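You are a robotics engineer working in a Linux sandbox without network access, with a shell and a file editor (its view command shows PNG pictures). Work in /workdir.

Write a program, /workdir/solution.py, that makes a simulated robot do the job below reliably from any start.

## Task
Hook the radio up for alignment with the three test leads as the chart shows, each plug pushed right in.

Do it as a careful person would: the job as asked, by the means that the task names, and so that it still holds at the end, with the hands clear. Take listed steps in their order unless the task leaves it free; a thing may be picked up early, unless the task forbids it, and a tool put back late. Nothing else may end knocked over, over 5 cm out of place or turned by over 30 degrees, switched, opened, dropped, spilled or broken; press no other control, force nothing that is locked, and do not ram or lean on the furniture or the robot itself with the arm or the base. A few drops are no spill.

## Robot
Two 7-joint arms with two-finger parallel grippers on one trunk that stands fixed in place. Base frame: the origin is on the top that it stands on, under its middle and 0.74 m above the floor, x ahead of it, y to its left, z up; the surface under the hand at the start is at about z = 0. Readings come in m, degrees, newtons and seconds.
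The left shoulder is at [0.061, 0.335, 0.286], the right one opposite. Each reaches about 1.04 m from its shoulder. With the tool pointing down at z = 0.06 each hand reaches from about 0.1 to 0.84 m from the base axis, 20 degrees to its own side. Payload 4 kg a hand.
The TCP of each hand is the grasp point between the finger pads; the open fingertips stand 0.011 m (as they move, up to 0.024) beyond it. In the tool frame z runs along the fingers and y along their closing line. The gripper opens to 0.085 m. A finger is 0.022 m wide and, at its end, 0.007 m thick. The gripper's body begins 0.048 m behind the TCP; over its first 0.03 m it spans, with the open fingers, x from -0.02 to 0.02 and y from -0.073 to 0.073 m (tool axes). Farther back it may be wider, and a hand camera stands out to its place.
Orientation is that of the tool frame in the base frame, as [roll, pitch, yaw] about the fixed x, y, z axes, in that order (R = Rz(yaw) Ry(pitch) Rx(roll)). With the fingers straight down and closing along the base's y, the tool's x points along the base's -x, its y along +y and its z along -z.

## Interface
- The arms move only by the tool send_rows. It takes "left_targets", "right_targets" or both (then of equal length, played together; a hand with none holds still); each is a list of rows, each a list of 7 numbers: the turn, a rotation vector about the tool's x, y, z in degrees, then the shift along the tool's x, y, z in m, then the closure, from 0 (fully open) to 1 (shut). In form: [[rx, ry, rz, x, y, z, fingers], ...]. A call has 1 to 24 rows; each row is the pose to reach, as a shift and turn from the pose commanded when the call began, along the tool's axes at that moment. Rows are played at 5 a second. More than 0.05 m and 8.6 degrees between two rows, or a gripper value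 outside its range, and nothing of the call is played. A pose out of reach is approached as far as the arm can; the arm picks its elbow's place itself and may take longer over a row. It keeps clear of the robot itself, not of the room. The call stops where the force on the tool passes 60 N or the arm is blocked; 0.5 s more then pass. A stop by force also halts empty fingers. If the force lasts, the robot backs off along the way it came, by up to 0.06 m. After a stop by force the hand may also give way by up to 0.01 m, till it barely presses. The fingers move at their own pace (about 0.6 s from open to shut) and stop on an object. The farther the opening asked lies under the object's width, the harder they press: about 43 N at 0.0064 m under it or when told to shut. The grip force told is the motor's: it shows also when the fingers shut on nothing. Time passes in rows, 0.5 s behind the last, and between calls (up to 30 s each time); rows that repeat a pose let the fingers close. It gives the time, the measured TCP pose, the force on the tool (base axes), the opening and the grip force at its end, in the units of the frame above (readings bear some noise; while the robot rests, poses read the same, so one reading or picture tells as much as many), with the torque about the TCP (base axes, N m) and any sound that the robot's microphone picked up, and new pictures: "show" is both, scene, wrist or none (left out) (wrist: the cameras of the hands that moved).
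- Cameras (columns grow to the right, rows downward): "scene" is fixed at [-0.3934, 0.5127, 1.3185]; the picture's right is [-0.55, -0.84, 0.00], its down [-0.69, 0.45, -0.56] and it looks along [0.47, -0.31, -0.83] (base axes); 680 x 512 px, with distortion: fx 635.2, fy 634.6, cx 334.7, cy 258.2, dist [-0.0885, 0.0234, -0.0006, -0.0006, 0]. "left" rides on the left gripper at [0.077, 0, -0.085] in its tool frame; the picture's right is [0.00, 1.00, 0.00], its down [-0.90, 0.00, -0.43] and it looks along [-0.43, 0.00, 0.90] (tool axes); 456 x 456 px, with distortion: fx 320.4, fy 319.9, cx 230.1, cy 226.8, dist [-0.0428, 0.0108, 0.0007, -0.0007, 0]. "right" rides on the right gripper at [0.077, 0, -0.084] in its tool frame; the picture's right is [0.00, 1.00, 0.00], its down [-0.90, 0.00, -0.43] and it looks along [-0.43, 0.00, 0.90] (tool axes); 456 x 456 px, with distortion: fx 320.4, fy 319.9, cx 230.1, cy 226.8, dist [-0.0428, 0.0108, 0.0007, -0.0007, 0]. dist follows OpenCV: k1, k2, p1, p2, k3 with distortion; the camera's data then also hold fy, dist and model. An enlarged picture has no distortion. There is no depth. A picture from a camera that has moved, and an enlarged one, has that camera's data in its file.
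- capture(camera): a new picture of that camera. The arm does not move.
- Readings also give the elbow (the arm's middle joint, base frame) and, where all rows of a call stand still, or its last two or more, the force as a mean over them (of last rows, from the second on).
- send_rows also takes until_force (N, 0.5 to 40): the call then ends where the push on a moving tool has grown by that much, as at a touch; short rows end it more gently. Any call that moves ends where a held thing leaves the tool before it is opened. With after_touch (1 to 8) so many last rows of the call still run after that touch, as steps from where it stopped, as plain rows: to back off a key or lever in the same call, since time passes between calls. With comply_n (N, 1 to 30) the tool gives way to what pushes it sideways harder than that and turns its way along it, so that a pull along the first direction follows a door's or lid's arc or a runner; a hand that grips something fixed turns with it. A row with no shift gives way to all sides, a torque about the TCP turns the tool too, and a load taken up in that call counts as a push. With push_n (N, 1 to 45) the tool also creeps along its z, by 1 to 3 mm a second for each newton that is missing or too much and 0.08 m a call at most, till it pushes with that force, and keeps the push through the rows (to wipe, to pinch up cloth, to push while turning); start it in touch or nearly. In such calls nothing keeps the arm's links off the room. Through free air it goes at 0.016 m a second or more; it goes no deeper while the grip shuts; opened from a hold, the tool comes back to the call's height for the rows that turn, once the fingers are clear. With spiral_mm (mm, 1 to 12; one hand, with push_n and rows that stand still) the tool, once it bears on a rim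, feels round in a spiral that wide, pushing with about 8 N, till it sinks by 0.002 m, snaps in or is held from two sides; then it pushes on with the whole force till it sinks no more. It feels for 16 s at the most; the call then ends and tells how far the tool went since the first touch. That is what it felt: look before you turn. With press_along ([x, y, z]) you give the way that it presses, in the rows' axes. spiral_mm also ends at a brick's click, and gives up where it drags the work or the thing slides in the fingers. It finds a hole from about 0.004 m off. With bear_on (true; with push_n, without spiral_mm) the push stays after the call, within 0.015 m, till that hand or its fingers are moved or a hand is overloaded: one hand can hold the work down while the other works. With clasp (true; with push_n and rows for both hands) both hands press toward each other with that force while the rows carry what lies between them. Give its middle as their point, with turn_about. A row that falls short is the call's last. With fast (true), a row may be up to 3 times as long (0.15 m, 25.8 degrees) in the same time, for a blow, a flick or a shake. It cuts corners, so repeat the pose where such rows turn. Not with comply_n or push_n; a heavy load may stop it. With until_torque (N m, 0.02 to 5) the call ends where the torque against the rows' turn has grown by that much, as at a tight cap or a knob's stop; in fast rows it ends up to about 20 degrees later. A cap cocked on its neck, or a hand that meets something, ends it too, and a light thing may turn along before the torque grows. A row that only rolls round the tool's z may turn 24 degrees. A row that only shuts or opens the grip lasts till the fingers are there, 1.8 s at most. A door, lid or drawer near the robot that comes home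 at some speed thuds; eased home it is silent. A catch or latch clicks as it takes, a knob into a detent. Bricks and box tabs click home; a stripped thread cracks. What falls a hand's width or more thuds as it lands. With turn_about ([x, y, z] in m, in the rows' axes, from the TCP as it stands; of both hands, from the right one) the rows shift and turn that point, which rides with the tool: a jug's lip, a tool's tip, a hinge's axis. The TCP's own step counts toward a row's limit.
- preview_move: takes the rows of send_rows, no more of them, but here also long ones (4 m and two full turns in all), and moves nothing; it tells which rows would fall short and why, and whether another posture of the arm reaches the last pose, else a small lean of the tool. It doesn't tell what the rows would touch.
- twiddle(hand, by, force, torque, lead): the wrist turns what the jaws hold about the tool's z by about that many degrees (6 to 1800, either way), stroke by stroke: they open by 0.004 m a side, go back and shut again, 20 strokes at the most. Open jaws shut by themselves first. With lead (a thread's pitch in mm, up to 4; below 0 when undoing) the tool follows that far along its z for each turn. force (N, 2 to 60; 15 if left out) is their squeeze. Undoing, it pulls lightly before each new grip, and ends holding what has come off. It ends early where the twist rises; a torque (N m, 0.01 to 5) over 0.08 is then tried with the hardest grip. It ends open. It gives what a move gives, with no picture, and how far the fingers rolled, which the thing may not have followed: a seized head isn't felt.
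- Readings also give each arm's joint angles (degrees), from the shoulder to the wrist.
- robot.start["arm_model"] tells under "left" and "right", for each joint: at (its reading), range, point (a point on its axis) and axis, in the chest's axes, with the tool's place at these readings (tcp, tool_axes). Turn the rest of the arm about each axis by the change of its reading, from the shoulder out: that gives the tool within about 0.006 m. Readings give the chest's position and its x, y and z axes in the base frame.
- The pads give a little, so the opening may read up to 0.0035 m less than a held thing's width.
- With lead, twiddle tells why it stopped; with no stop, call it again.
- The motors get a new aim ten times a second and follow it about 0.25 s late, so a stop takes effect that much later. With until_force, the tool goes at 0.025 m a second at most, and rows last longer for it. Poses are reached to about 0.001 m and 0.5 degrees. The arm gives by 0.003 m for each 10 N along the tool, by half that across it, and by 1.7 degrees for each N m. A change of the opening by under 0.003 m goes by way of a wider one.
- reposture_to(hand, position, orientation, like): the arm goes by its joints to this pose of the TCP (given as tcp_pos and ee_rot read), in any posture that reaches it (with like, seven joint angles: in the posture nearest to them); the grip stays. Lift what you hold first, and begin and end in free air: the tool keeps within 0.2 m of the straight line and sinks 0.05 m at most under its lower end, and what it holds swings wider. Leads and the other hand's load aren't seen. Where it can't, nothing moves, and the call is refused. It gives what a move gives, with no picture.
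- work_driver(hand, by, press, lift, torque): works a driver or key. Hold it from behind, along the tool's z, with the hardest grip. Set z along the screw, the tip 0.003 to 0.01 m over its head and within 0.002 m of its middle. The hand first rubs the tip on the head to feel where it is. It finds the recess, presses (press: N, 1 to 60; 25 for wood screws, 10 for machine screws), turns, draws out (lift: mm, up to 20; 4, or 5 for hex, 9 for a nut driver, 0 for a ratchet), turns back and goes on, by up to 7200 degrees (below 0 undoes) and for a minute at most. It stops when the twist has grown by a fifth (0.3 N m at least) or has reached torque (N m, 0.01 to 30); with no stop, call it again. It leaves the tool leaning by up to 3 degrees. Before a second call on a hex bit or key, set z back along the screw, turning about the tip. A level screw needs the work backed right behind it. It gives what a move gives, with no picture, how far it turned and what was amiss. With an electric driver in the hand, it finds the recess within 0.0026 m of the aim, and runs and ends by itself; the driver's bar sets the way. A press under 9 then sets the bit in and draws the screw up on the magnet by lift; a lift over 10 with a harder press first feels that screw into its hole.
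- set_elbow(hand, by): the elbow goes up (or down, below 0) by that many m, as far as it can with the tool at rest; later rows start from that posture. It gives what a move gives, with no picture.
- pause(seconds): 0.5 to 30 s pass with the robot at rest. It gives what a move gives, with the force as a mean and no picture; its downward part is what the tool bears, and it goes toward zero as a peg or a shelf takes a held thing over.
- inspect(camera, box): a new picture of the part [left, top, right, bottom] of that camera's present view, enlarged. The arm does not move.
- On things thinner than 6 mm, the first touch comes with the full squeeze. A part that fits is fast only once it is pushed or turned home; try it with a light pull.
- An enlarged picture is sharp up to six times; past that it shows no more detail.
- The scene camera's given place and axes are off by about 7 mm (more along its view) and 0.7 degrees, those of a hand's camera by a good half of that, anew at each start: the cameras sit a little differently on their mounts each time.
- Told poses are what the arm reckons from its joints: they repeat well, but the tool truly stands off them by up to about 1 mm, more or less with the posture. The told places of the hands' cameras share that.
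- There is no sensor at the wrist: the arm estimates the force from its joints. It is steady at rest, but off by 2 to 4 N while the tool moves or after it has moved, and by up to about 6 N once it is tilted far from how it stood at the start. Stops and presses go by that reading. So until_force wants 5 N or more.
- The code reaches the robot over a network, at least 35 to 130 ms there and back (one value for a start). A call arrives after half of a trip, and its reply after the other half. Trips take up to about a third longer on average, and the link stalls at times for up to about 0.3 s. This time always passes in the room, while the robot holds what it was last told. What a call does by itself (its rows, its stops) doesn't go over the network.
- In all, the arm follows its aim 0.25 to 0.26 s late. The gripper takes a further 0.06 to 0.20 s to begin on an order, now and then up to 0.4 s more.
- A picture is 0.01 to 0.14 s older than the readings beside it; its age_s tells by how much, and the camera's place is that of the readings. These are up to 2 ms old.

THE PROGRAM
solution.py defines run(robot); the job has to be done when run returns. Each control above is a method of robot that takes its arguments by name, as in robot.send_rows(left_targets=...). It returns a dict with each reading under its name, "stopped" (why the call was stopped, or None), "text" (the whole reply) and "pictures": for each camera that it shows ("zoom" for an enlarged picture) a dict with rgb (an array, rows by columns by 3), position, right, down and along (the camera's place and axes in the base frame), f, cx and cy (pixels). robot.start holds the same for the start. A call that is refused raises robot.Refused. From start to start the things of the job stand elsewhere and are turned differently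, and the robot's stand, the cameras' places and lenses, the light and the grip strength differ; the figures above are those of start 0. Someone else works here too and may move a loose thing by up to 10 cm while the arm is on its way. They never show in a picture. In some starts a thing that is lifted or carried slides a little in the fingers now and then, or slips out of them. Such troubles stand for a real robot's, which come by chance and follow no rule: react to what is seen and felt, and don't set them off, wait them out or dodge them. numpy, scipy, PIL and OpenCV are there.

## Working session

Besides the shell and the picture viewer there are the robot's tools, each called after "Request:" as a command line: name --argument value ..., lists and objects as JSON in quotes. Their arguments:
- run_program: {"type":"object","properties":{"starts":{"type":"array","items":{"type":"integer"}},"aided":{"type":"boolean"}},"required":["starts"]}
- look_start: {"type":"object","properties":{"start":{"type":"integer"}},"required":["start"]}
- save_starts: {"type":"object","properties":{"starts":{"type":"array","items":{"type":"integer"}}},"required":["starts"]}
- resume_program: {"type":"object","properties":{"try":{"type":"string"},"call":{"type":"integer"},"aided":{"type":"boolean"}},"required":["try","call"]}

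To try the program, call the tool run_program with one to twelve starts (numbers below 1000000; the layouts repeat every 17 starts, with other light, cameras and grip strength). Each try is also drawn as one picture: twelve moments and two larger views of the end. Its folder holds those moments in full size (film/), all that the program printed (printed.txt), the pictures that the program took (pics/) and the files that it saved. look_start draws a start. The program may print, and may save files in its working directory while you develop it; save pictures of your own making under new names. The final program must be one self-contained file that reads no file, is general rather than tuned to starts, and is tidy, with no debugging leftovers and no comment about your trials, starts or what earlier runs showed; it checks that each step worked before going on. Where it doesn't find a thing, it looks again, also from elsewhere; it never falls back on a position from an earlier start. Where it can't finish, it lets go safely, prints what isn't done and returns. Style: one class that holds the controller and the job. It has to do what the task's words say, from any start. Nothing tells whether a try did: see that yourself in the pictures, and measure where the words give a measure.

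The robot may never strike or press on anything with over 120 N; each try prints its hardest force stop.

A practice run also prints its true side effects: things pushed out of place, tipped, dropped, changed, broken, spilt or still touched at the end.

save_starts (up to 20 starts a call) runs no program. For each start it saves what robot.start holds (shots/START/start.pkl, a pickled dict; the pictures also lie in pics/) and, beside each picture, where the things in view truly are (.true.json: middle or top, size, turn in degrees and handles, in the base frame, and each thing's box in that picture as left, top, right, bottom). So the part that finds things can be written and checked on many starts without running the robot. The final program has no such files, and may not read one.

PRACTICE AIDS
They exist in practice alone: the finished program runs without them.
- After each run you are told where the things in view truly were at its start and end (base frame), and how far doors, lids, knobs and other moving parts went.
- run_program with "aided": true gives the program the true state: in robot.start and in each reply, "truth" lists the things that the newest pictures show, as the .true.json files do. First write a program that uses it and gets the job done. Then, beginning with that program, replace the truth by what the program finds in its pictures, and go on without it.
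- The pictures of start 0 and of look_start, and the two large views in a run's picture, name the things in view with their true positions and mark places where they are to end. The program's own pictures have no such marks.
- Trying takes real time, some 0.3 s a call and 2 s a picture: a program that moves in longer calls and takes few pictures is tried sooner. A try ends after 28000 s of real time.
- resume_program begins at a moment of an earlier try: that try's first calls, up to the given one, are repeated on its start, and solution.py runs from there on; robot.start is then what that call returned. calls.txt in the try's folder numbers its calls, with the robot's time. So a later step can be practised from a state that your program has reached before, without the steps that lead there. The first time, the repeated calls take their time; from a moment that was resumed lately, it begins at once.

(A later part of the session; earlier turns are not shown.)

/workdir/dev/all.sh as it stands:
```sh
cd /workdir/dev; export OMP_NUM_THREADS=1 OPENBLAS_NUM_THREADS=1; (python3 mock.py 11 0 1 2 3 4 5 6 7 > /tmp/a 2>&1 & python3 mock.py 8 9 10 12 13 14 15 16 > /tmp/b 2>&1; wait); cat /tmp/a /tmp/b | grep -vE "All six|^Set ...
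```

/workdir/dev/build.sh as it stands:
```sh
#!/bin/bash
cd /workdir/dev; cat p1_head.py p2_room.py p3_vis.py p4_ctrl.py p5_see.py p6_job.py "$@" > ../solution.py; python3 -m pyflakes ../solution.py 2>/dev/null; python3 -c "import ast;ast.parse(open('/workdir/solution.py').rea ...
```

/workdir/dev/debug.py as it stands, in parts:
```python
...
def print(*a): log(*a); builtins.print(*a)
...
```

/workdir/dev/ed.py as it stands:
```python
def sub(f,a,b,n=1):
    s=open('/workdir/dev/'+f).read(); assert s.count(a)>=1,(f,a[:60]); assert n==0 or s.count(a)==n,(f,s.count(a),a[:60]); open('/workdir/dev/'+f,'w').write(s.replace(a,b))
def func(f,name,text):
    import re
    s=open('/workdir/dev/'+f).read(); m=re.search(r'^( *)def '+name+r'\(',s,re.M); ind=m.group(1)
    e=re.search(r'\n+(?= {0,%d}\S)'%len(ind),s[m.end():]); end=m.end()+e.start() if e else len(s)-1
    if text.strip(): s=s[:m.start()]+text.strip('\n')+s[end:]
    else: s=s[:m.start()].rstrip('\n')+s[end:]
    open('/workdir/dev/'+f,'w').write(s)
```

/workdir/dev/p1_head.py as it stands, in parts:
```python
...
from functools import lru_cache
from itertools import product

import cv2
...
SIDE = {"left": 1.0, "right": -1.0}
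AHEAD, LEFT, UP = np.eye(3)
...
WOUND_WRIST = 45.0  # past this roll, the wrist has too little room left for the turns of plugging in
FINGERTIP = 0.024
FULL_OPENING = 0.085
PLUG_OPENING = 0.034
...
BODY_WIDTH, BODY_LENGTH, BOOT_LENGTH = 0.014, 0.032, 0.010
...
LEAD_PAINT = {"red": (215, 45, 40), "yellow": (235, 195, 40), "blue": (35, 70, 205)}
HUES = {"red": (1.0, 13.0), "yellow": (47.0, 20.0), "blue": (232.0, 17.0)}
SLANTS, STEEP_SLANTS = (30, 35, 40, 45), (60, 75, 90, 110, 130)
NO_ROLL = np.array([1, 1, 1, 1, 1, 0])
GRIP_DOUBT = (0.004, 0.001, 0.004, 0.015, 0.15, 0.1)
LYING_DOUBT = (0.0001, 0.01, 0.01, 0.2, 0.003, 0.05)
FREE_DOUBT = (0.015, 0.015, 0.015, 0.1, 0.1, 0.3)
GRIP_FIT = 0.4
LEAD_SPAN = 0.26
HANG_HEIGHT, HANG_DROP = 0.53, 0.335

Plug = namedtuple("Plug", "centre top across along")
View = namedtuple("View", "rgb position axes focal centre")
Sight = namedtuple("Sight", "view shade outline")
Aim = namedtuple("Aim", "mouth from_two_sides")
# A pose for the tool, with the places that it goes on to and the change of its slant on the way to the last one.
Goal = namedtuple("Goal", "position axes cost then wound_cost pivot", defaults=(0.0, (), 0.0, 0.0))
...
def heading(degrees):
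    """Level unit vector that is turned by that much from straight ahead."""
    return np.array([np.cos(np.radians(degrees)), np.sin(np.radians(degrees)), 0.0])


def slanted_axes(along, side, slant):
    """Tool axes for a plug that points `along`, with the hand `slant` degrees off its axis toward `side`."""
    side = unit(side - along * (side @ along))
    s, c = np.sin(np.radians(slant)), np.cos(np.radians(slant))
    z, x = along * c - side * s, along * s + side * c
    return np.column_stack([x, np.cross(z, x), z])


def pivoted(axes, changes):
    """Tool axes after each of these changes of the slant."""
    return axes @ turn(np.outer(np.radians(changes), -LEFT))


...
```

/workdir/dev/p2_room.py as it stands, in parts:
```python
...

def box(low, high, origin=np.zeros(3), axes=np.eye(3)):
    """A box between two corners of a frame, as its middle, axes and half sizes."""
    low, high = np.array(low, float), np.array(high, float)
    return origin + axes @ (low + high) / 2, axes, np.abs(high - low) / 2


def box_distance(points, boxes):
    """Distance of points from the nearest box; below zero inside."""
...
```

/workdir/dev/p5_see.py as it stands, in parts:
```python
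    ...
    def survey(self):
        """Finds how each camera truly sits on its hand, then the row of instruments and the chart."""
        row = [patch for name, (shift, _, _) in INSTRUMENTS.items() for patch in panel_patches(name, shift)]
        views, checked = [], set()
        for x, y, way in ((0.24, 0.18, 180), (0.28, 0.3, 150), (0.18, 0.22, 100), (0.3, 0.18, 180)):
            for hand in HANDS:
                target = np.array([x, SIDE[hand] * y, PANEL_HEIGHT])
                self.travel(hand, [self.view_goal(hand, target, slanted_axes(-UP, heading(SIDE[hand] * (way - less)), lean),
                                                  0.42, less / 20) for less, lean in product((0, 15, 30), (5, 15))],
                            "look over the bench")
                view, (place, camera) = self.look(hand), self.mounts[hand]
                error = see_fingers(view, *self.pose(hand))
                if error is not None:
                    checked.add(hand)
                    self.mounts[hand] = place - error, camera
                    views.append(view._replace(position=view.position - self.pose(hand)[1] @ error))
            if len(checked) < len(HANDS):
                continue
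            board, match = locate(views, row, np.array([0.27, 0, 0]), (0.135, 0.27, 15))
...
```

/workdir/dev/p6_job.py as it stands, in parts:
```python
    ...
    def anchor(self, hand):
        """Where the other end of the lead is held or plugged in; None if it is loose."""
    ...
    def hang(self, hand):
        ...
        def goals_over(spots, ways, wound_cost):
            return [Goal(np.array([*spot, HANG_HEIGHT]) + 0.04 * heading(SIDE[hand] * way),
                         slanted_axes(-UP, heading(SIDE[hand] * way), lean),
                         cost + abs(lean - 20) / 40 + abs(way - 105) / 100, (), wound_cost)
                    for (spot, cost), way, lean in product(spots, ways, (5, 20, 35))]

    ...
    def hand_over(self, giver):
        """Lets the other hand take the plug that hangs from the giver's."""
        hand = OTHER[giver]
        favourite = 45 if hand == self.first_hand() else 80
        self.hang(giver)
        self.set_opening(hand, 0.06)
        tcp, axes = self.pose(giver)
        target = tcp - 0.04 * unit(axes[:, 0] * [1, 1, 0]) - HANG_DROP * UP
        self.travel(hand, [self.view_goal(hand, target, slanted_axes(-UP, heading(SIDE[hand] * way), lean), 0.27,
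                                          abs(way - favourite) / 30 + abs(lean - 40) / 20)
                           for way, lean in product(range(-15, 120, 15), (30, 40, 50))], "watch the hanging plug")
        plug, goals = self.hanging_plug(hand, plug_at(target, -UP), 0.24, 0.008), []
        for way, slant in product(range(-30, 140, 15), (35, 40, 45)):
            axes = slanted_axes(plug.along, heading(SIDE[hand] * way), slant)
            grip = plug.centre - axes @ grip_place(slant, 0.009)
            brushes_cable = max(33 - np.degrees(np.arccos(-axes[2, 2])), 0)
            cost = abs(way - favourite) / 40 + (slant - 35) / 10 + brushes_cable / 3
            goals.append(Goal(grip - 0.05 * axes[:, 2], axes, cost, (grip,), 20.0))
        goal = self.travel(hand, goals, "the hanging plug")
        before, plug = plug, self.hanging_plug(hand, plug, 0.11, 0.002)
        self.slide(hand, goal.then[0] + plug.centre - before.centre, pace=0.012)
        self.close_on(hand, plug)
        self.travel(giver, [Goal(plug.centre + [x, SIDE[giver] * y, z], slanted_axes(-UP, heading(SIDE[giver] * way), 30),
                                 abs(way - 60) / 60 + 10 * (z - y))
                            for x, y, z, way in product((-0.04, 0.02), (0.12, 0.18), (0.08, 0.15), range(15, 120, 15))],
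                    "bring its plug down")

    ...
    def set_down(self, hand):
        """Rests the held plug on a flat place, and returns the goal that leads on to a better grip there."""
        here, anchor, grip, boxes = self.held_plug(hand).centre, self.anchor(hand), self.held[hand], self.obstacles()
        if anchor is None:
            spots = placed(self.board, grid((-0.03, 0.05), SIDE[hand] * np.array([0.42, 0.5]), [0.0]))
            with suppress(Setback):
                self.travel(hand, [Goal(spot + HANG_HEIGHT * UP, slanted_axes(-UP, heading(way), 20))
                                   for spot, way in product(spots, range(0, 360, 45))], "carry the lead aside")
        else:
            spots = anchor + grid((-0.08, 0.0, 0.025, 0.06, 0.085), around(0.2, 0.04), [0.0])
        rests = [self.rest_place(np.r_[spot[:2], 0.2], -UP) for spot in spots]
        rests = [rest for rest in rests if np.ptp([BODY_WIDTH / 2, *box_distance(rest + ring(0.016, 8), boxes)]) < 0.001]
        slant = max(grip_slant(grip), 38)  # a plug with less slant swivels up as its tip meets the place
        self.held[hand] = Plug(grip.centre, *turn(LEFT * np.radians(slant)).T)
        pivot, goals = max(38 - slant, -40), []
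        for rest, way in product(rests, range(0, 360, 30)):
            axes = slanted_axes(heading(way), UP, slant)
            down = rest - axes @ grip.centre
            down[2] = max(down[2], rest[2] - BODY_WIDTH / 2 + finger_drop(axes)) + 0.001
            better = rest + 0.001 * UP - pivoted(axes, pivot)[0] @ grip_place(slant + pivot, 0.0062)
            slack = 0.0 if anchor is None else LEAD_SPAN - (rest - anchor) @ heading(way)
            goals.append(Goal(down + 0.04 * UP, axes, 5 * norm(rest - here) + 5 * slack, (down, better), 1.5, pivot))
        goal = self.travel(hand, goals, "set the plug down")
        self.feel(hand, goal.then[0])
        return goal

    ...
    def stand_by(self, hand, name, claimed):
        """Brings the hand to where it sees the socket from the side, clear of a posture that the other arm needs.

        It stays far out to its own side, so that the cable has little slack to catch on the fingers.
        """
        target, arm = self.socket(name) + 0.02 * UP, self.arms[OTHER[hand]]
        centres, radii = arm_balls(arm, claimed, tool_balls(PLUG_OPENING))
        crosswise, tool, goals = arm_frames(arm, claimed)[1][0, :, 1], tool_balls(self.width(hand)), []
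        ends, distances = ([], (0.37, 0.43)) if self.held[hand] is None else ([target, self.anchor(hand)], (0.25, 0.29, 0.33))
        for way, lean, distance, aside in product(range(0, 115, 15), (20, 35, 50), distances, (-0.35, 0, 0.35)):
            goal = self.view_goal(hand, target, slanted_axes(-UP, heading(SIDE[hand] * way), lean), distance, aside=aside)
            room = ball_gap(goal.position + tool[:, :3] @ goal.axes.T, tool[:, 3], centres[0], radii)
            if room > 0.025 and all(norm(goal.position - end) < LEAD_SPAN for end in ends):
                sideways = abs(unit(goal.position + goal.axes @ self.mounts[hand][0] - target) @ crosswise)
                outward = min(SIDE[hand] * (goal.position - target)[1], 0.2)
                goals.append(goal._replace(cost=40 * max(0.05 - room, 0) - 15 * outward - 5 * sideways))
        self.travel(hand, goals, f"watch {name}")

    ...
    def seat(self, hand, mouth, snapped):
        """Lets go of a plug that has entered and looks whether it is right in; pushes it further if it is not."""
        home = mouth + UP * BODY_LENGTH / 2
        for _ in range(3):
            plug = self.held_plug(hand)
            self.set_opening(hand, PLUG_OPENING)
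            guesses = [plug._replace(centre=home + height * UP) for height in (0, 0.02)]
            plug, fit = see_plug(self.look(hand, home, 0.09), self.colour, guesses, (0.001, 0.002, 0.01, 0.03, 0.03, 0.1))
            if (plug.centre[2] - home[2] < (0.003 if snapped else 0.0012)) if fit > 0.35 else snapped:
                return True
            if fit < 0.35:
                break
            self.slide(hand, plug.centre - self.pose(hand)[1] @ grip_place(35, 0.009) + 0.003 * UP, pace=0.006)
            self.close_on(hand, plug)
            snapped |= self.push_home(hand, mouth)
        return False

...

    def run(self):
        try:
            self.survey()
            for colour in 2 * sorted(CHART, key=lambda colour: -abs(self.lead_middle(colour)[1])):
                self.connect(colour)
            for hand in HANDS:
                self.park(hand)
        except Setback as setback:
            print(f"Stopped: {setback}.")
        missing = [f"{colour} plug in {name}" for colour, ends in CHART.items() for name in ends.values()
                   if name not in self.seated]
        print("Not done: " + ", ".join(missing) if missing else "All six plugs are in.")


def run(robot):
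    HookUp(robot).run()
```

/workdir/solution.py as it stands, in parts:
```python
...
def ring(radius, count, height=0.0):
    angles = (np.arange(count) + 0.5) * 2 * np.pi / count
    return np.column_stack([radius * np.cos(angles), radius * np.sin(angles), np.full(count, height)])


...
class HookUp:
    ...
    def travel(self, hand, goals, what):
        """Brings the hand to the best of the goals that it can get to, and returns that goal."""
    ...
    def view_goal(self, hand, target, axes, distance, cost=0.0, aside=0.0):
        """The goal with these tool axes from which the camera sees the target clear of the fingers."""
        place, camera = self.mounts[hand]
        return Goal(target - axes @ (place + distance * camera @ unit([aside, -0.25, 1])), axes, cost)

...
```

```bash
cd /workdir && cat > /tmp/e.py <<'E'
exec(open('/workdir/dev/ed.py').read())
import re
sub('p1_head.py','''def pivoted(axes, changes):''','''def leaning(hand, way, lean):
    """Tool axes for a hand that points down and leans toward `way`, counted from straight ahead to its own side."""
    return slanted_axes(-UP, heading(SIDE[hand] * way), lean)


def pivoted(axes, changes):''')
sub('p1_head.py','''from itertools import product
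''','''from itertools import product
''')
sub('p1_head.py','''SLANTS, STEEP_SLANTS = (30, 35, 40, 45), (60, 75, 90, 110, 130)
NO_ROLL = np.array([1, 1, 1, 1, 1, 0])
GRIP_DOUBT = (0.004, 0.001, 0.004, 0.015, 0.15, 0.1)
LYING_DOUBT = (0.0001, 0.01, 0.01, 0.2, 0.003, 0.05)
FREE_DOUBT = (0.015, 0.015, 0.015, 0.1, 0.1, 0.3)
GRIP_FIT = 0.4
LEAD_SPAN = 0.26
HANG_HEIGHT, HANG_DROP = 0.53, 0.335

Plug = namedtuple("Plug", "centre top across along")
View = namedtuple("View", "rgb position axes focal centre")
Sight = namedtuple("Sight", "view shade outline")
Aim = namedtuple("Aim", "mouth from_two_sides")
''','''LEAD_SPAN = 0.26  # how far apart the ends of a lead may be held
HANG_HEIGHT, HANG_DROP = 0.53, 0.335
# Angles between the fingers and the axis of the plug that they hold.
SLANTS, STEEP_SLANTS = (30, 35, 40, 45), (60, 75, 90, 110, 130)

# How far a plug may be off the pose that is expected: a shift and a rotation vector, in the plug's axes.
GRIP_DOUBT = (0.004, 0.001, 0.004, 0.015, 0.15, 0.1)
LYING_DOUBT = (0.0001, 0.01, 0.01, 0.2, 0.003, 0.05)
FREE_DOUBT = (0.015, 0.015, 0.015, 0.1, 0.1, 0.3)
SEATED_DOUBT = (0.001, 0.002, 0.01, 0.03, 0.03, 0.1)
NO_ROLL = np.array([1, 1, 1, 1, 1, 0])
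GRIP_FIT = 0.4  # the least fit at which a plug counts as seen between the fingers

# The middle of a plug's body and its axes; the pin points `along`.
Plug = namedtuple("Plug", "centre top across along")
# A picture without distortion, and its camera.
View = namedtuple("View", "rgb position axes focal centre")
# A view, a shade made of it that is high on some part, and the function that gives the outline of that part.
Sight = namedtuple("Sight", "view shade outline")
# The mouth of a socket as the hand over it sees it, and whether the other hand's view went into that.
Aim = namedtuple("Aim", "mouth from_two_sides")
''')
sub('p1_head.py','''HUES = {"red": (1.0, 13.0), "yellow": (47.0, 20.0), "blue": (232.0, 17.0)}''','''HUES = {"red": (1.0, 13.0), "yellow": (47.0, 20.0), "blue": (232.0, 17.0)}  # middle and spread''')
sub('p1_head.py','''FINGERTIP = 0.024
''','''FINGERTIP = 0.024  # how far the shut fingers reach beyond the TCP
''')
sub('p2_room.py','''def box(low, high''','''# ---------------------------------------------------------------- things

def box(low, high''')
sub('p5_see.py','''                self.travel(hand, [self.view_goal(hand, target, slanted_axes(-UP, heading(SIDE[hand] * (way - less)), lean),
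                                                  0.42, less / 20) for less, lean in product((0, 15, 30), (5, 15))],
                            "look over the bench")
''','''                self.travel(hand, [self.view_goal(hand, target, leaning(hand, way - less, lean), 0.42, less / 20)
                                   for less, lean in product((0, 15, 30), (5, 15))], "look over the bench")
''')
s=open('/workdir/dev/p6_job.py').read()
s,n=re.subn(r'slanted_axes\(-UP, heading\(SIDE\[hand\] \* way\), ',r'leaning(hand, way, ',s); print(n)
open('/workdir/dev/p6_job.py','w').write(s)
sub('p6_job.py','''            return [Goal(np.array([*spot, HANG_HEIGHT]) + 0.04 * heading(SIDE[hand] * way),
                         leaning(hand, way, lean),
''','''            return [Goal(np.array([*spot, HANG_HEIGHT]) + 0.04 * heading(SIDE[hand] * way), leaning(hand, way, lean),
''')
sub('p6_job.py','slanted_axes(-UP, heading(SIDE[giver] * way), 30)','leaning(giver, way, 30)')
sub('p6_job.py','''        rests = [rest for rest in rests if np.ptp([BODY_WIDTH / 2, *box_distance(rest + ring(0.016, 8), boxes)]) < 0.001]
''','''        rests = [rest for rest in rests
                 if np.ptp([BODY_WIDTH / 2, *box_distance(rest + ring(0.016, 8), boxes)]) < 0.001]
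''')
sub('p6_job.py','''        ends, distances = ([], (0.37, 0.43)) if self.held[hand] is None else ([target, self.anchor(hand)], (0.25, 0.29, 0.33))
''','''        if self.held[hand] is None:
            ends, distances = [], (0.37, 0.43)
        else:
            ends, distances = [target, self.anchor(hand)], (0.25, 0.29, 0.33)
''')
sub('p6_job.py','guesses, (0.001, 0.002, 0.01, 0.03, 0.03, 0.1))','guesses, SEATED_DOUBT)')
sub('p6_job.py','''    def run(self):
''','''    def run(self):
        """Connects the leads, the outermost first, and then goes back to any that is not done."""
''')
E
python3 /tmp/e.py; bash dev/build.sh; awk 'length>120{print FILENAME": "FNR": "$0}' solution.py; (python3 -m pycodestyle --max-line-length=120 solution.py 2>&1 | head); bash dev/all.sh 2>&1 | grep -cE "All six"; 
```

```text
5
1599 ../solution.py
python3.13: No module named pycodestyle
0
```

```bash
cd /workdir && cat dev/all.sh; bash dev/all.sh 2>&1 | tail -22 | cut -c1-160; cat dev/layouts.txt | cut -c1-200 | head -20; cat dev/nums.py
```

```text
cd /workdir/dev; export OMP_NUM_THREADS=1 OPENBLAS_NUM_THREADS=1; (python3 mock.py 11 0 1 2 3 4 5 6 7 > /tmp/a 2>&1 & python3 mock.py 8 9 10 12 13 14 15 16 > /tmp/b 2>&1; wait); cat /tmp/a /tmp/b | grep -vE "All six|^Setback" | uniq -c | cut -c5-
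  1 11 -0.11 235.4 | out offer120 the h75 wIN30/17,24 IN50 lay o105 wOUT15/15,31 OUT90 | out offer90 the h45 w15 O45/19,24 15 OH10 lay o105 wSPEA30/20,26 SPEAK6
  1 0 -0.11 248.6 | out offer120 the h75 wIN45/19,24 IN50 lay o105 wOUT15/15,31 OUT90 | out offer90 the h45 w15 O45/19,24 15 OH10 lay o105 wSPEA45/22,26 SPEAK50
  1 1 -0.12 233.4 | out offer120 the h75 wIN45/19,24 IN50 lay o105 wOUT15/15,31 OUT90 | out offer75 the h45 w15 O45/19,24 15 OH10 lay o105 wSPEA45/22,26 SPEAK50
  1 2 0.06 240.2 | out offer120 the h75 wRF O30/17,24 RF OU20 lay o105 wAERI30/20,26 AERIA80 | out offer120 the h75 wIN45/19,24 IN20 lay o105 wOUT30/20,26 OUT60
  1 3 -0.01 237.4 | out offer120 the h75 wIN45/19,24 IN30 lay o105 wOUT30/20,26 OUT80 | out offer120 the h75 wRF O30/17,24 RF OU20 lay o120 wAERI30/20,26 AERIA7
  1 4 -0.01 225.4 | out offer120 the h75 wIN45/19,24 IN30 lay o105 wOUT15/15,30 OUT90 | out offer120 the h75 wRF O30/17,24 RF OU20 lay o120 wAERI30/20,26 AERIA5
  1 5 0.01 241.6 | out offer120 the h75 wIN45/19,24 IN20 lay o105 wOUT30/20,26 OUT80 | out offer120 the h75 wRF O60/15,25 RF OU20 lay o105 wAERI30/20,26 AERIA70
  1 6 0.12 242.8 | out offer120 the h75 wRF O60/15,25 RF OU50 lay o105 wAERI105/20,29 AERIA100 | out offer105 the h75 wIN45/19,24 IN20 lay o105 wOUT30/20,26 OUT
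  1 7 0.12 242.4 | out offer120 the h75 wRF O30/17,24 RF OU50 lay o105 wAERI105/20,29 AERIA100 | out offer105 the h75 wIN45/19,24 IN20 lay o105 wOUT30/20,26 OUT
  1 8 0.08 237.2 | out offer120 the h75 wRF O60/15,25 RF OU30 lay o105 wAERI30/20,26 AERIA80 | out offer105 the h75 wIN45/19,24 IN20 lay o105 wOUT30/20,26 OUT60
  1 9 -0.08 236.6 | out offer120 the h75 wIN45/19,24 IN50 lay o105 wOUT15/15,30 OUT90 | out offer75 the h45 w15 O45/19,24 15 OH10 lay o105 wSPEA30/20,26 SPEAK50
  1 10 -0.21 230.4 | out *offe offer120 the h75 wIN45/19,24 IN50 lay o105 wOUT15/15,31 OUT60 | out offer90 the h45 w15 O45/19,24 15 OH10 lay o105 wSPEA30/20,26 
  1 12 -0.20 227.0 | out offer120 the h75 wIN45/19,24 IN50 lay o105 wOUT30/17,30 OUT60 | out offer75 the h45 w15 O45/19,24 15 OH10 lay o105 wSPEA30/20,26 SPEAK7
  1 13 -0.00 232.6 | out offer120 the h75 wIN45/19,24 IN20 lay o105 wOUT30/20,26 OUT80 | out offer120 the h75 wRF O30/17,24 RF OU20 lay o120 wAERI30/20,26 AERIA
  1 14 -0.09 237.2 | out offer120 the h75 wIN45/19,24 IN50 lay o105 wOUT0/12,31 OUT100 | out offer90 the h45 w15 O45/19,24 15 OH0 lay o120 wSPEA45/22,26 SPEAK40
  1 15 -0.09 236.6 | out offer120 the h75 wIN45/19,24 IN50 lay o105 wOUT15/15,31 OUT90 | out offer90 the h45 w15 O45/19,24 15 OH10 lay o120 wSPEA45/22,26 SPEAK5
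  1 16 -0.08 234.0 | out offer120 the h75 wIN45/19,24 IN50 lay o105 wOUT15/15,31 OUT90 | out offer90 the h45 w15 O45/19,24 15 OH10 lay o105 wSPEA45/22,26 SPEAK4
0 cam [-0.3934  0.5127  1.3185] 635.2 (512, 680, 3) L [0.4338, 0.1538, 0.2838] [180.0, 0.0, -179.9] R [0.4193, -0.1888, 0.3813] [180.0, 0.0, -180.0] [-0.0001, -0.0, 0.2859] [0.06, 0.33, -0.1283] 320.4
     blue plug [0.278, -0.582, 0.007] [0.014, 0.014, 0.072] -91.0
     blue plug [0.279, -0.527, 0.007] [0.014, 0.014, 0.072] -91.0
     hook-up chart [0.446, -0.091, 0.133] [0.42, 0.193, 0.265] -89.0
     output meter [0.229, -0.22, 0.046] [0.18, 0.13, 0.068] -91.0
     portable radio [0.234, -0.025, 0.046] [0.18, 0.13, 0.068] -91.0
     red plug [0.16, 0.415, 0.007] [0.014, 0.014, 0.052] -88.0
     red plug [0.162, 0.36, 0.007] [0.014, 0.014, 0.052] -88.0
     signal generator [0.239, 0.155, 0.046] [0.15, 0.13, 0.068] -91.0
     test board [0.232, -0.113, 0.006] [0.7, 0.17, 0.012] -91.0
     test speaker [0.225, -0.39, 0.04] [0.13, 0.13, 0.056] -91.0
     yellow plug [0.254, 0.326, 0.007] [0.014, 0.014, 0.072] -119.0
     yellow plug [0.282, 0.374, 0.007] [0.014, 0.014, 0.072] -120.0
1 cam [-0.2303 -0.564   0.9678] 451.1 (512, 680, 3) L [0.4151, 0.198, 0.2749] [-180.0, 0.0, -180.0] R [0.2576, -0.6151, 0.3073] [180.0, 0.1, 179.9] [0.0, 0.0, 0.2855] [0.06, 0.33, -0.1283] 320.4 (456,
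     blue plug [0.117, -0.516, 0.007] [0.014, 0.014, 0.072] -63.0
     blue plug [0.142, -0.565, 0.007] [0.014, 0.014, 0.072] -63.0
     hook-up chart [0.44, -0.143, 0.133] [0.42, 0.193, 0.265] -91.0
     portable radio [0.223, -0.035, 0.046] [0.18, 0.13, 0.068] -90.0
     red plug [0.264, 0.485, 0.007] [0.014, 0.014, 0.052] -89.0
     red plug [0.266, 0.43, 0.007] [0.014, 0.014, 0.052] -89.0
import sys
b=int(sys.argv[1]); print([b+i*1000+(int(l)-(b+i*1000))%17 for i,l in enumerate(sys.argv[2:])])
```

```bash
cd /workdir; cat /tmp/a /tmp/b | grep -cE "All six"; cat /tmp/a /tmp/b | grep -E "FAIL|NOWAY|Error|Not done" | cut -c1-200; bash dev/build.sh debug.py; python3 dev/nums.py 62000 0 1 2 3 4 5 6 7 8 9 10 11
```

```text
17
1673 ../solution.py
[62016, 63003, 64007, 65011, 66015, 67002, 68006, 69010, 70014, 71001, 72005, 73009]
```

Request:
run_program --starts '[62016,63003,64007,65011,66015,67002,68006,69010,70014,71001,72005,73009]'

```text
start 62016: the program ran to its end; ended at 386 s after 228 calls; force stops 0; side effects: none; picture: runs/036_start62016/film.png
truly, at the start (base frame, m): red test lead middle [0.27, 0.414, 0.003]; red plug middle [0.16, 0.415, 0.007], turned -88.0 degrees; red plug middle [0.162, 0.36, 0.007], turned -88.0 degrees; yellow test lead middle [0.376, 0.29, 0.003]; yellow plug middle [0.282, 0.374, 0.007], turned -120.0 degrees; yellow plug middle [0.254, 0.326, 0.007], turned -119.0 degrees; blue test lead middle [0.402, -0.556, 0.003]; blue plug middle [0.278, -0.582, 0.007], turned -91.0 degrees; hook-up chart middle [0.446, -0.091, 0.133], turned -89.0 degrees; output meter middle [0.229, -0.22, 0.046], turned -91.0 degrees; portable radio middle [0.234, -0.025, 0.046], turned -91.0 degrees; signal generator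 middle [0.239, 0.155, 0.046], turned -91.0 degrees; test board middle [0.232, -0.113, 0.006], turned -91.0 degrees; test speaker middle [0.225, -0.39, 0.04], turned -91.0 degrees
truly, at the end (base frame, m): red test lead middle [0.231, 0.061, 0.1]; red plug middle [0.198, 0.118, 0.084], turned 111.0 degrees; red plug middle [0.196, 0.036, 0.084], turned 93.0 degrees; yellow test lead middle [0.242, -0.155, 0.105]; yellow plug middle [0.193, -0.084, 0.074], turned 142.0 degrees; yellow plug middle [0.19, -0.219, 0.074], turned 34.0 degrees; blue test lead middle [0.238, -0.325, 0.101]; blue plug middle [0.188, -0.279, 0.074], turned 161.0 degrees; blue plug middle [0.185, -0.389, 0.074], turned 39.0 degrees; test speaker middle [0.225, -0.39, 0.04], turned -91.0 degrees; output meter middle [0.23, -0.22, 0.046], turned -91.0 degrees; signal generator middle [0.239, 0.155, 0.046], turned -91.0 degrees
All six plugs are in.

start 63003: the program ran to its end; ended at 412 s after 252 calls; force stops 0; side effects: none; picture: runs/036_start63003/film.png
truly, at the start (base frame, m): red test lead middle [0.378, 0.461, 0.003]; red plug middle [0.264, 0.485, 0.007], turned -89.0 degrees; red plug middle [0.265, 0.43, 0.007], turned -89.0 degrees; yellow test lead middle [0.472, 0.406, 0.003]; yellow plug middle [0.347, 0.419, 0.007], turned -85.0 degrees; yellow plug middle [0.353, 0.365, 0.007], turned -83.0 degrees; blue test lead middle [0.246, -0.508, 0.003]; blue plug middle [0.117, -0.516, 0.007], turned -63.0 degrees; blue plug middle [0.142, -0.565, 0.007], turned -63.0 degrees; signal generator middle [0.222, 0.145, 0.046], turned -90.0 degrees; test speaker middle [0.225, -0.4, 0.04], turned -90.0 degrees
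truly, at the end (base frame, m): red test lead middle [0.229, 0.059, 0.101]; red plug middle [0.183, 0.107, 0.084], turned 111.0 degrees; red plug middle [0.184, 0.025, 0.085], turned 17.0 degrees; yellow test lead middle [0.235, -0.166, 0.105]; yellow plug middle [0.183, -0.095, 0.074], turned 141.0 degrees; yellow plug middle [0.184, -0.23, 0.074], turned 36.0 degrees; blue test lead middle [0.233, -0.341, 0.101]; blue plug middle [0.184, -0.29, 0.074], turned 135.0 degrees; blue plug middle [0.185, -0.4, 0.074], turned 40.0 degrees; test speaker middle [0.225, -0.4, 0.04], turned -90.0 degrees; output meter middle [0.224, -0.23, 0.046], turned -90.0 degrees; hook-up chart middle [0.44, -0.143, 0.133], turned -91.0 degrees; signal generator middle [0.222, 0.145, 0.046], turned -90.0 degrees
All six plugs are in.

start 64007: the program ran to its end; ended at 401 s after 233 calls; force stops 0; side effects: none; picture: runs/036_start64007/film.png
truly, at the start (base frame, m): red test lead middle [0.288, 0.58, 0.003]; red plug middle [0.195, 0.624, 0.007], turned -120.0 degrees; red plug middle [0.167, 0.576, 0.007], turned -120.0 degrees; yellow test lead middle [0.434, 0.533, 0.003]; yellow plug middle [0.308, 0.546, 0.007], turned -84.0 degrees; yellow plug middle [0.314, 0.492, 0.007], turned -84.0 degrees; blue test lead middle [0.29, -0.385, 0.003]; blue plug middle [0.167, -0.415, 0.007], turned -64.0 degrees; blue plug middle [0.192, -0.464, 0.007], turned -64.0 degrees; hook-up chart middle [0.444, 0.036, 0.133], turned -91.0 degrees; portable radio middle [0.23, 0.143, 0.046], turned -90.0 degrees; output meter middle [0.23, -0.052, 0.046], turned -90.0 degrees; test board middle [0.23, 0.055, 0.006], turned -90.0 degrees; signal generator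 middle [0.23, 0.323, 0.046], turned -90.0 degrees; test speaker middle [0.23, -0.222, 0.04], turned -90.0 degrees
truly, at the end (base frame, m): red test lead middle [0.229, 0.242, 0.101]; red plug middle [0.19, 0.285, 0.084], turned 112.0 degrees; red plug middle [0.19, 0.203, 0.084], turned 66.0 degrees; yellow test lead middle [0.228, 0.008, 0.1]; yellow plug middle [0.19, 0.083, 0.074], turned 112.0 degrees; yellow plug middle [0.19, -0.052, 0.074], turned 73.0 degrees; blue test lead middle [0.237, -0.162, 0.101]; blue plug middle [0.19, -0.112, 0.074], turned 151.0 degrees; blue plug middle [0.19, -0.222, 0.074], turned 69.0 degrees; signal generator middle [0.23, 0.323, 0.046], turned -90.0 degrees; test speaker middle [0.23, -0.222, 0.04], turned -90.0 degrees; portable radio middle [0.23, 0.143, 0.046], turned -90.0 degrees
All six plugs are in.

start 65011: the program ran to its end; ended at 468 s after 257 calls; force stops 0; side effects: none; picture: runs/036_start65011/film.png
truly, at the start (base frame, m): red test lead middle [0.361, 0.56, 0.004]; red plug middle [0.251, 0.603, 0.007], turned -102.0 degrees; red plug middle [0.248, 0.554, 0.007], turned -102.0 degrees; yellow test lead middle [0.273, 0.562, 0.003]; yellow plug middle [0.152, 0.526, 0.007], turned -61.0 degrees; blue test lead middle [0.467, -0.418, 0.003]; blue plug middle [0.343, -0.44, 0.007], turned -68.0 degrees; blue plug middle [0.363, -0.49, 0.007], turned -68.0 degrees; hook-up chart middle [0.44, 0.069, 0.133], turned -89.0 degrees; folded blue t-shirt middle [0.238, 0.938, 0.029], turned -89.0 degrees; folded blue t-shirt middle [0.245, 0.941, 0.009], turned -91.0 degrees; portable radio middle [0.229, 0.078, 0.046], turned -91.0 degrees; output meter middle [0.225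, -0.117, 0.046], turned -91.0 degrees; test board middle [0.227, -0.01, 0.006], turned -91.0 degrees; signal generator middle [0.233, 0.258, 0.046], turned -91.0 degrees
truly, at the end (base frame, m): red test lead middle [0.24, 0.171, 0.101]; red plug middle [0.193, 0.221, 0.084], turned 111.0 degrees; red plug middle [0.191, 0.139, 0.084], turned 20.0 degrees; yellow test lead middle [0.234, -0.051, 0.106]; yellow plug middle [0.188, 0.019, 0.074], turned 121.0 degrees; yellow plug middle [0.185, -0.117, 0.074], turned 23.0 degrees; blue test lead middle [0.232, -0.227, 0.102]; blue plug middle [0.183, -0.177, 0.074], turned 171.0 degrees; blue plug middle [0.181, -0.286, 0.074], turned 60.0 degrees; test speaker middle [0.221, -0.287, 0.04], turned -91.0 degrees; signal generator middle [0.233, 0.257, 0.046], turned -91.0 degrees
All six plugs are in.

start 66015: the program ran to its end; ended at 412 s after 237 calls; force stops 0; side effects: none; picture: runs/036_start66015/film.png
truly, at the start (base frame, m): red test lead middle [0.426, 0.592, 0.003]; red plug middle [0.318, 0.548, 0.007], turned -82.0 degrees; yellow test lead middle [0.453, 0.478, 0.003]; yellow plug middle [0.327, 0.473, 0.007], turned -75.0 degrees; yellow plug middle [0.341, 0.42, 0.007], turned -75.0 degrees; blue test lead middle [0.438, -0.527, 0.003]; blue plug middle [0.33, -0.462, 0.007], turned -108.0 degrees; blue plug middle [0.313, -0.514, 0.007], turned -108.0 degrees; hook-up chart middle [0.444, 0.137, 0.133], turned -91.0 degrees; output meter middle [0.231, -0.116, 0.046], turned -89.0 degrees; test board middle [0.23, -0.009, 0.006], turned -89.0 degrees; portable radio middle [0.229, 0.079, 0.046], turned -89.0 degrees; test speaker middle [0.233, -0.286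, 0.04], turned -89.0 degrees; signal generator middle [0.227, 0.259, 0.046], turned -89.0 degrees
truly, at the end (base frame, m): red test lead middle [0.235, 0.177, 0.101]; red plug middle [0.187, 0.221, 0.084], turned 112.0 degrees; red plug middle [0.188, 0.139, 0.084], turned 38.0 degrees; yellow test lead middle [0.238, -0.049, 0.106]; yellow plug middle [0.189, 0.018, 0.074], turned 121.0 degrees; yellow plug middle [0.191, -0.116, 0.074], turned 50.0 degrees; blue test lead middle [0.242, -0.224, 0.102]; blue plug middle [0.192, -0.177, 0.074], turned -180.0 degrees; blue plug middle [0.193, -0.286, 0.074], turned 59.0 degrees; test speaker middle [0.233, -0.286, 0.04], turned -89.0 degrees; signal generator middle [0.227, 0.259, 0.046], turned -89.0 degrees; hook-up chart middle [0.444, 0.137, 0.133], turned -91.0 degrees
All six plugs are in.

start 67002: the program ran to its end; ended at 408 s after 239 calls; force stops 0; side effects: none; picture: runs/036_start67002/film.png
truly, at the start (base frame, m): red test lead middle [0.308, 0.588, 0.003]; red plug middle [0.196, 0.621, 0.007], turned -93.0 degrees; red plug middle [0.194, 0.566, 0.007], turned -93.0 degrees; yellow test lead middle [0.32, 0.427, 0.003]; yellow plug middle [0.219, 0.505, 0.007], turned -115.0 degrees; yellow plug middle [0.196, 0.455, 0.007], turned -115.0 degrees; blue test lead middle [0.293, -0.478, 0.003]; blue plug middle [0.175, -0.432, 0.007], turned -99.0 degrees; blue plug middle [0.167, -0.486, 0.007], turned -99.0 degrees; hook-up chart middle [0.453, 0.086, 0.133], turned -92.0 degrees; output meter middle [0.225, -0.1, 0.046], turned -90.0 degrees; portable radio middle [0.225, 0.095, 0.046], turned -90.0 degrees; test board middle [0.225, 0.007, 0.006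], turned -90.0 degrees; test speaker middle [0.225, -0.27, 0.04], turned -90.0 degrees; signal generator middle [0.225, 0.275, 0.046], turned -90.0 degrees; folded blue t-shirt middle [0.238, 0.938, 0.029], turned -89.0 degrees
truly, at the end (base frame, m): red test lead middle [0.233, 0.191, 0.101]; red plug middle [0.185, 0.237, 0.084], turned 111.0 degrees; red plug middle [0.185, 0.155, 0.084], turned 21.0 degrees; yellow test lead middle [0.234, -0.033, 0.103]; yellow plug middle [0.185, 0.035, 0.074], turned 121.0 degrees; yellow plug middle [0.185, -0.1, 0.074], turned 38.0 degrees; blue test lead middle [0.232, -0.207, 0.101]; blue plug middle [0.185, -0.16, 0.074], turned 161.0 degrees; blue plug middle [0.185, -0.27, 0.074], turned 69.0 degrees; signal generator middle [0.225, 0.275, 0.046], turned -90.0 degrees; test speaker middle [0.225, -0.27, 0.04], turned -90.0 degrees
All six plugs are in.

start 68006: the program ran to its end; ended at 406 s after 239 calls; force stops 0; side effects: none; picture: runs/036_start68006/film.png
truly, at the start (base frame, m): red test lead middle [0.466, 0.724, 0.003]; red plug middle [0.351, 0.705, 0.007], turned -67.0 degrees; red plug middle [0.373, 0.654, 0.007], turned -67.0 degrees; yellow test lead middle [0.256, 0.616, 0.003]; yellow plug middle [0.129, 0.612, 0.007], turned -76.0 degrees; yellow plug middle [0.143, 0.558, 0.007], turned -76.0 degrees; blue test lead middle [0.29, -0.298, 0.003]; blue plug middle [0.206, -0.393, 0.007], turned -54.0 degrees; hook-up chart middle [0.439, 0.123, 0.133], turned -89.0 degrees; output meter middle [0.236, 0.01, 0.046], turned -90.0 degrees; test board middle [0.235, 0.117, 0.006], turned -90.0 degrees; portable radio middle [0.234, 0.205, 0.046], turned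 -90.0 degrees; test speaker middle [0.237, -0.16, 0.04], turned -90.0 degrees
truly, at the end (base frame, m): red test lead middle [0.247, 0.288, 0.102]; red plug middle [0.193, 0.346, 0.084], turned 141.0 degrees; red plug middle [0.194, 0.264, 0.084], turned 0.0 degrees; yellow test lead middle [0.235, 0.076, 0.1]; yellow plug middle [0.195, 0.144, 0.074], turned 110.0 degrees; yellow plug middle [0.196, 0.009, 0.074], turned 46.0 degrees; blue test lead middle [0.241, -0.098, 0.1]; signal generator middle [0.233, 0.385, 0.046], turned -90.0 degrees; test speaker middle [0.237, -0.16, 0.04], turned -90.0 degrees; portable radio middle [0.234, 0.205, 0.046], turned -90.0 degrees; hook-up chart middle [0.439, 0.123, 0.133], turned -89.0 degrees
All six plugs are in.

start 69010: the program ran to its end; ended at 424 s after 237 calls; force stops 0; side effects: none; picture: runs/036_start69010/film.png
truly, at the start (base frame, m): red test lead middle [0.226, 0.603, 0.003]; red plug middle [0.133, 0.673, 0.007], turned -113.0 degrees; red plug middle [0.111, 0.622, 0.007], turned -113.0 degrees; yellow test lead middle [0.48, 0.504, 0.003]; yellow plug middle [0.389, 0.592, 0.007], turned -121.0 degrees; yellow plug middle [0.36, 0.545, 0.007], turned -121.0 degrees; blue test lead middle [0.473, -0.362, 0.003]; blue plug middle [0.349, -0.34, 0.007], turned -88.0 degrees; blue plug middle [0.351, -0.395, 0.007], turned -88.0 degrees; hook-up chart middle [0.436, 0.136, 0.133], turned -88.0 degrees; output meter middle [0.23, 0.013, 0.046], turned -90.0 degrees; portable radio middle [0.23, 0.208, 0.046], turned -90.0 degrees; test board middle [0.23, 0.12, 0.006], turned -90.0 degrees; test speaker middle [0.23, -0.157, 0.04], turned -90.0 degrees
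truly, at the end (base frame, m): red test lead middle [0.243, 0.301, 0.102]; red plug middle [0.19, 0.35, 0.084], turned 132.0 degrees; red plug middle [0.19, 0.268, 0.084], turned -35.0 degrees; yellow test lead middle [0.23, 0.074, 0.1]; yellow plug middle [0.19, 0.148, 0.074], turned 111.0 degrees; yellow plug middle [0.19, 0.013, 0.074], turned 78.0 degrees; blue test lead middle [0.236, -0.097, 0.101]; blue plug middle [0.19, -0.047, 0.074], turned 142.0 degrees; blue plug middle [0.19, -0.157, 0.074], turned 69.0 degrees; signal generator middle [0.23, 0.388, 0.046], turned -90.0 degrees; test speaker middle [0.23, -0.157, 0.04], turned -90.0 degrees; portable radio middle [0.23, 0.208, 0.046], turned -90.0 degrees; hook-up chart middle [0.436, 0.136, 0.133], turned -88.0 degrees
All six plugs are in.

start 70014: the program ran to its end; ended at 406 s after 242 calls; force stops 0; side effects: none; picture: runs/036_start70014/film.png
truly, at the start (base frame, m): red test lead middle [0.433, 0.63, 0.003]; red plug middle [0.335, 0.693, 0.007], turned -109.0 degrees; red plug middle [0.317, 0.641, 0.007], turned -109.0 degrees; yellow test lead middle [0.241, 0.581, 0.003]; yellow plug middle [0.12, 0.618, 0.007], turned -94.0 degrees; yellow plug middle [0.116, 0.563, 0.007], turned -94.0 degrees; blue test lead middle [0.458, -0.373, 0.003]; blue plug middle [0.349, -0.31, 0.007], turned -108.0 degrees; blue plug middle [0.332, -0.362, 0.007], turned -108.0 degrees; hook-up chart middle [0.449, 0.125, 0.133], turned -96.0 degrees; output meter middle [0.229, -0.029, 0.046], turned -89.0 degrees; portable radio middle [0.226, 0.166, 0.046], turned -89.0 degrees; test board middle [0.227, 0.078, 0.006], turned -89.0 degrees; test speaker middle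 [0.231, -0.199, 0.04], turned -89.0 degrees; signal generator middle [0.223, 0.346, 0.046], turned -89.0 degrees
truly, at the end (base frame, m): red test lead middle [0.237, 0.255, 0.101]; red plug middle [0.184, 0.307, 0.084], turned 122.0 degrees; red plug middle [0.185, 0.225, 0.084], turned -2.0 degrees; yellow test lead middle [0.199, 0.045, 0.176]; yellow plug middle [0.187, 0.105, 0.074], turned 110.0 degrees; yellow plug middle [0.189, -0.03, 0.074], turned 24.0 degrees; blue test lead middle [0.235, -0.137, 0.101]; blue plug middle [0.19, -0.09, 0.074], turned 138.0 degrees; blue plug middle [0.191, -0.2, 0.074], turned 71.0 degrees; signal generator middle [0.223, 0.346, 0.046], turned -89.0 degrees; test speaker middle [0.231, -0.199, 0.04], turned -89.0 degrees; portable radio middle [0.226, 0.166, 0.046], turned -89.0 degrees; hook-up chart middle [0.449, 0.125, 0.133], turned -96.0 degrees
All six plugs are in.

start 71001: the program ran to its end; ended at 394 s after 238 calls; force stops 0; side effects: none; picture: runs/036_start71001/film.png
truly, at the start (base frame, m): red test lead middle [0.367, 0.55, 0.004]; red plug middle [0.257, 0.509, 0.007], turned -56.0 degrees; red plug middle [0.29, 0.465, 0.007], turned -55.0 degrees; yellow test lead middle [0.294, 0.457, 0.003]; yellow plug middle [0.176, 0.412, 0.007], turned -57.0 degrees; yellow plug middle [0.206, 0.366, 0.007], turned -57.0 degrees; blue test lead middle [0.385, -0.591, 0.003]; blue plug middle [0.295, -0.502, 0.007], turned -122.0 degrees; blue plug middle [0.266, -0.548, 0.007], turned -122.0 degrees; hook-up chart middle [0.446, -0.121, 0.133], turned -91.0 degrees; folded blue t-shirt middle [0.238, 0.838, 0.029], turned -89.0 degrees; folded blue t-shirt middle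 [0.245, 0.841, 0.009], turned -91.0 degrees; portable radio middle [0.23, 0.005, 0.046], turned -90.0 degrees; output meter middle [0.229, -0.19, 0.046], turned -90.0 degrees; yellow polishing cloth middle [0.569, 0.661, 0.017], its own corners [[0.551, 0.666, 0.001], [0.525, 0.591, 0.001], [0.628, 0.652, 0.001], [0.66, 0.713, 0.001]], 22% lying open; test board middle [0.23, -0.083, 0.006], turned -90.0 degrees
truly, at the end (base frame, m): red test lead middle [0.236, 0.099, 0.1]; red plug middle [0.192, 0.147, 0.084], turned 111.0 degrees; red plug middle [0.191, 0.065, 0.084], turned 50.0 degrees; yellow test lead middle [0.239, -0.125, 0.103]; yellow plug middle [0.19, -0.055, 0.074], turned 141.0 degrees; yellow plug middle [0.189, -0.19, 0.074], turned 49.0 degrees; blue test lead middle [0.241, -0.295, 0.102]; blue plug middle [0.188, -0.25, 0.074], turned 178.0 degrees; blue plug middle [0.188, -0.36, 0.074], turned 39.0 degrees; test speaker middle [0.228, -0.36, 0.04], turned -90.0 degrees; output meter middle [0.229, -0.191, 0.046], turned -90.0 degrees; signal generator middle [0.231, 0.185, 0.046], turned -90.0 degrees; hook-up chart middle [0.446, -0.121, 0.133], turned -91.0 degrees
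All six plugs are in.

start 72005: the program ran to its end; ended at 427 s after 244 calls; force stops 0; side effects: none; picture: runs/036_start72005/film.png
truly, at the start (base frame, m): red test lead middle [0.427, 0.304, 0.003]; red plug middle [0.357, 0.397, 0.007], turned -129.0 degrees; red plug middle [0.322, 0.354, 0.007], turned -129.0 degrees; yellow test lead middle [0.257, 0.212, 0.003]; yellow plug middle [0.134, 0.241, 0.007], turned -116.0 degrees; blue test lead middle [0.312, -0.604, 0.003]; blue plug middle [0.193, -0.647, 0.007], turned -57.0 degrees; blue plug middle [0.224, -0.693, 0.007], turned -57.0 degrees; test speaker middle [0.238, -0.488, 0.04], turned -89.0 degrees; hook-up chart middle [0.45, -0.2, 0.133], turned -93.0 degrees; signal generator middle [0.231, 0.057, 0.046], turned -89.0 degrees; portable radio middle [0.233, -0.123, 0.046], turned -89.0 degrees
truly, at the end (base frame, m): red test lead middle [0.246, -0.025, 0.107]; red plug middle [0.191, 0.019, 0.084], turned 121.0 degrees; red plug middle [0.193, -0.064, 0.085], turned -5.0 degrees; yellow test lead middle [0.247, -0.252, 0.103]; yellow plug middle [0.194, -0.184, 0.074], turned 171.0 degrees; yellow plug middle [0.195, -0.319, 0.074], turned 51.0 degrees; blue test lead middle [0.246, -0.422, 0.102]; blue plug middle [0.196, -0.379, 0.074], turned 146.0 degrees; blue plug middle [0.198, -0.489, 0.074], turned 40.0 degrees; test speaker middle [0.238, -0.488, 0.04], turned -89.0 degrees; output meter middle [0.235, -0.318, 0.046], turned -89.0 degrees; hook-up chart middle [0.45, -0.2, 0.133], turned -93.0 degrees; test board middle [0.234, -0.211, 0.006], turned -89.0 degrees; folded blue t-shirt middle [0.239, 0.738, 0.029], turned -89.0 degrees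; yellow polishing cloth middle [0.569, 0.56, 0.017], its own corners [[0.551, 0.566, 0.001], [0.525, 0.49, 0.001], [0.629, 0.551, 0.001], [0.66, 0.613, 0.001]], 22% lying open; folded blue t-shirt middle [0.246, 0.741, 0.009], turned -91.0 degrees
All six plugs are in.

start 73009: the program ran to its end; ended at 389 s after 233 calls; force stops 0; side effects: none; picture: runs/036_start73009/film.png
truly, at the start (base frame, m): red test lead middle [0.381, 0.43, 0.003]; red plug middle [0.291, 0.502, 0.007], turned -112.0 degrees; red plug middle [0.265, 0.452, 0.007], turned -114.0 degrees; yellow test lead middle [0.385, 0.387, 0.005]; yellow plug middle [0.26, 0.407, 0.007], turned -91.0 degrees; yellow plug middle [0.264, 0.351, 0.007], turned -84.0 degrees; blue test lead middle [0.392, -0.584, 0.003]; blue plug middle [0.273, -0.541, 0.007], turned -97.0 degrees; blue plug middle [0.266, -0.596, 0.007], turned -97.0 degrees; hook-up chart middle [0.448, -0.056, 0.133], turned -87.0 degrees; portable radio middle [0.233, -0.018, 0.046], turned -91.0 degrees; output meter middle [0.231, -0.213, 0.046], turned -91.0 degrees; test board middle [0.233, -0.106, 0.006], turned -91.0 degrees; signal generator middle [0.235, 0.162, 0.046], turned -91.0 degrees; test speaker middle [0.229, -0.383, 0.04], turned -91.0 degrees
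truly, at the end (base frame, m): red test lead middle [0.24, 0.079, 0.099]; red plug middle [0.194, 0.042, 0.084], turned 44.0 degrees; yellow test lead middle [0.243, -0.149, 0.105]; yellow plug middle [0.193, -0.078, 0.074], turned 141.0 degrees; yellow plug middle [0.191, -0.213, 0.074], turned 36.0 degrees; blue test lead middle [0.243, -0.317, 0.102]; blue plug middle [0.191, -0.273, 0.074], turned -169.0 degrees; blue plug middle [0.19, -0.383, 0.074], turned 39.0 degrees; test speaker middle [0.23, -0.384, 0.04], turned -91.0 degrees; output meter middle [0.231, -0.214, 0.046], turned -91.0 degrees; signal generator middle [0.235, 0.161, 0.046], turned -91.0 degrees
All six plugs are in.
```

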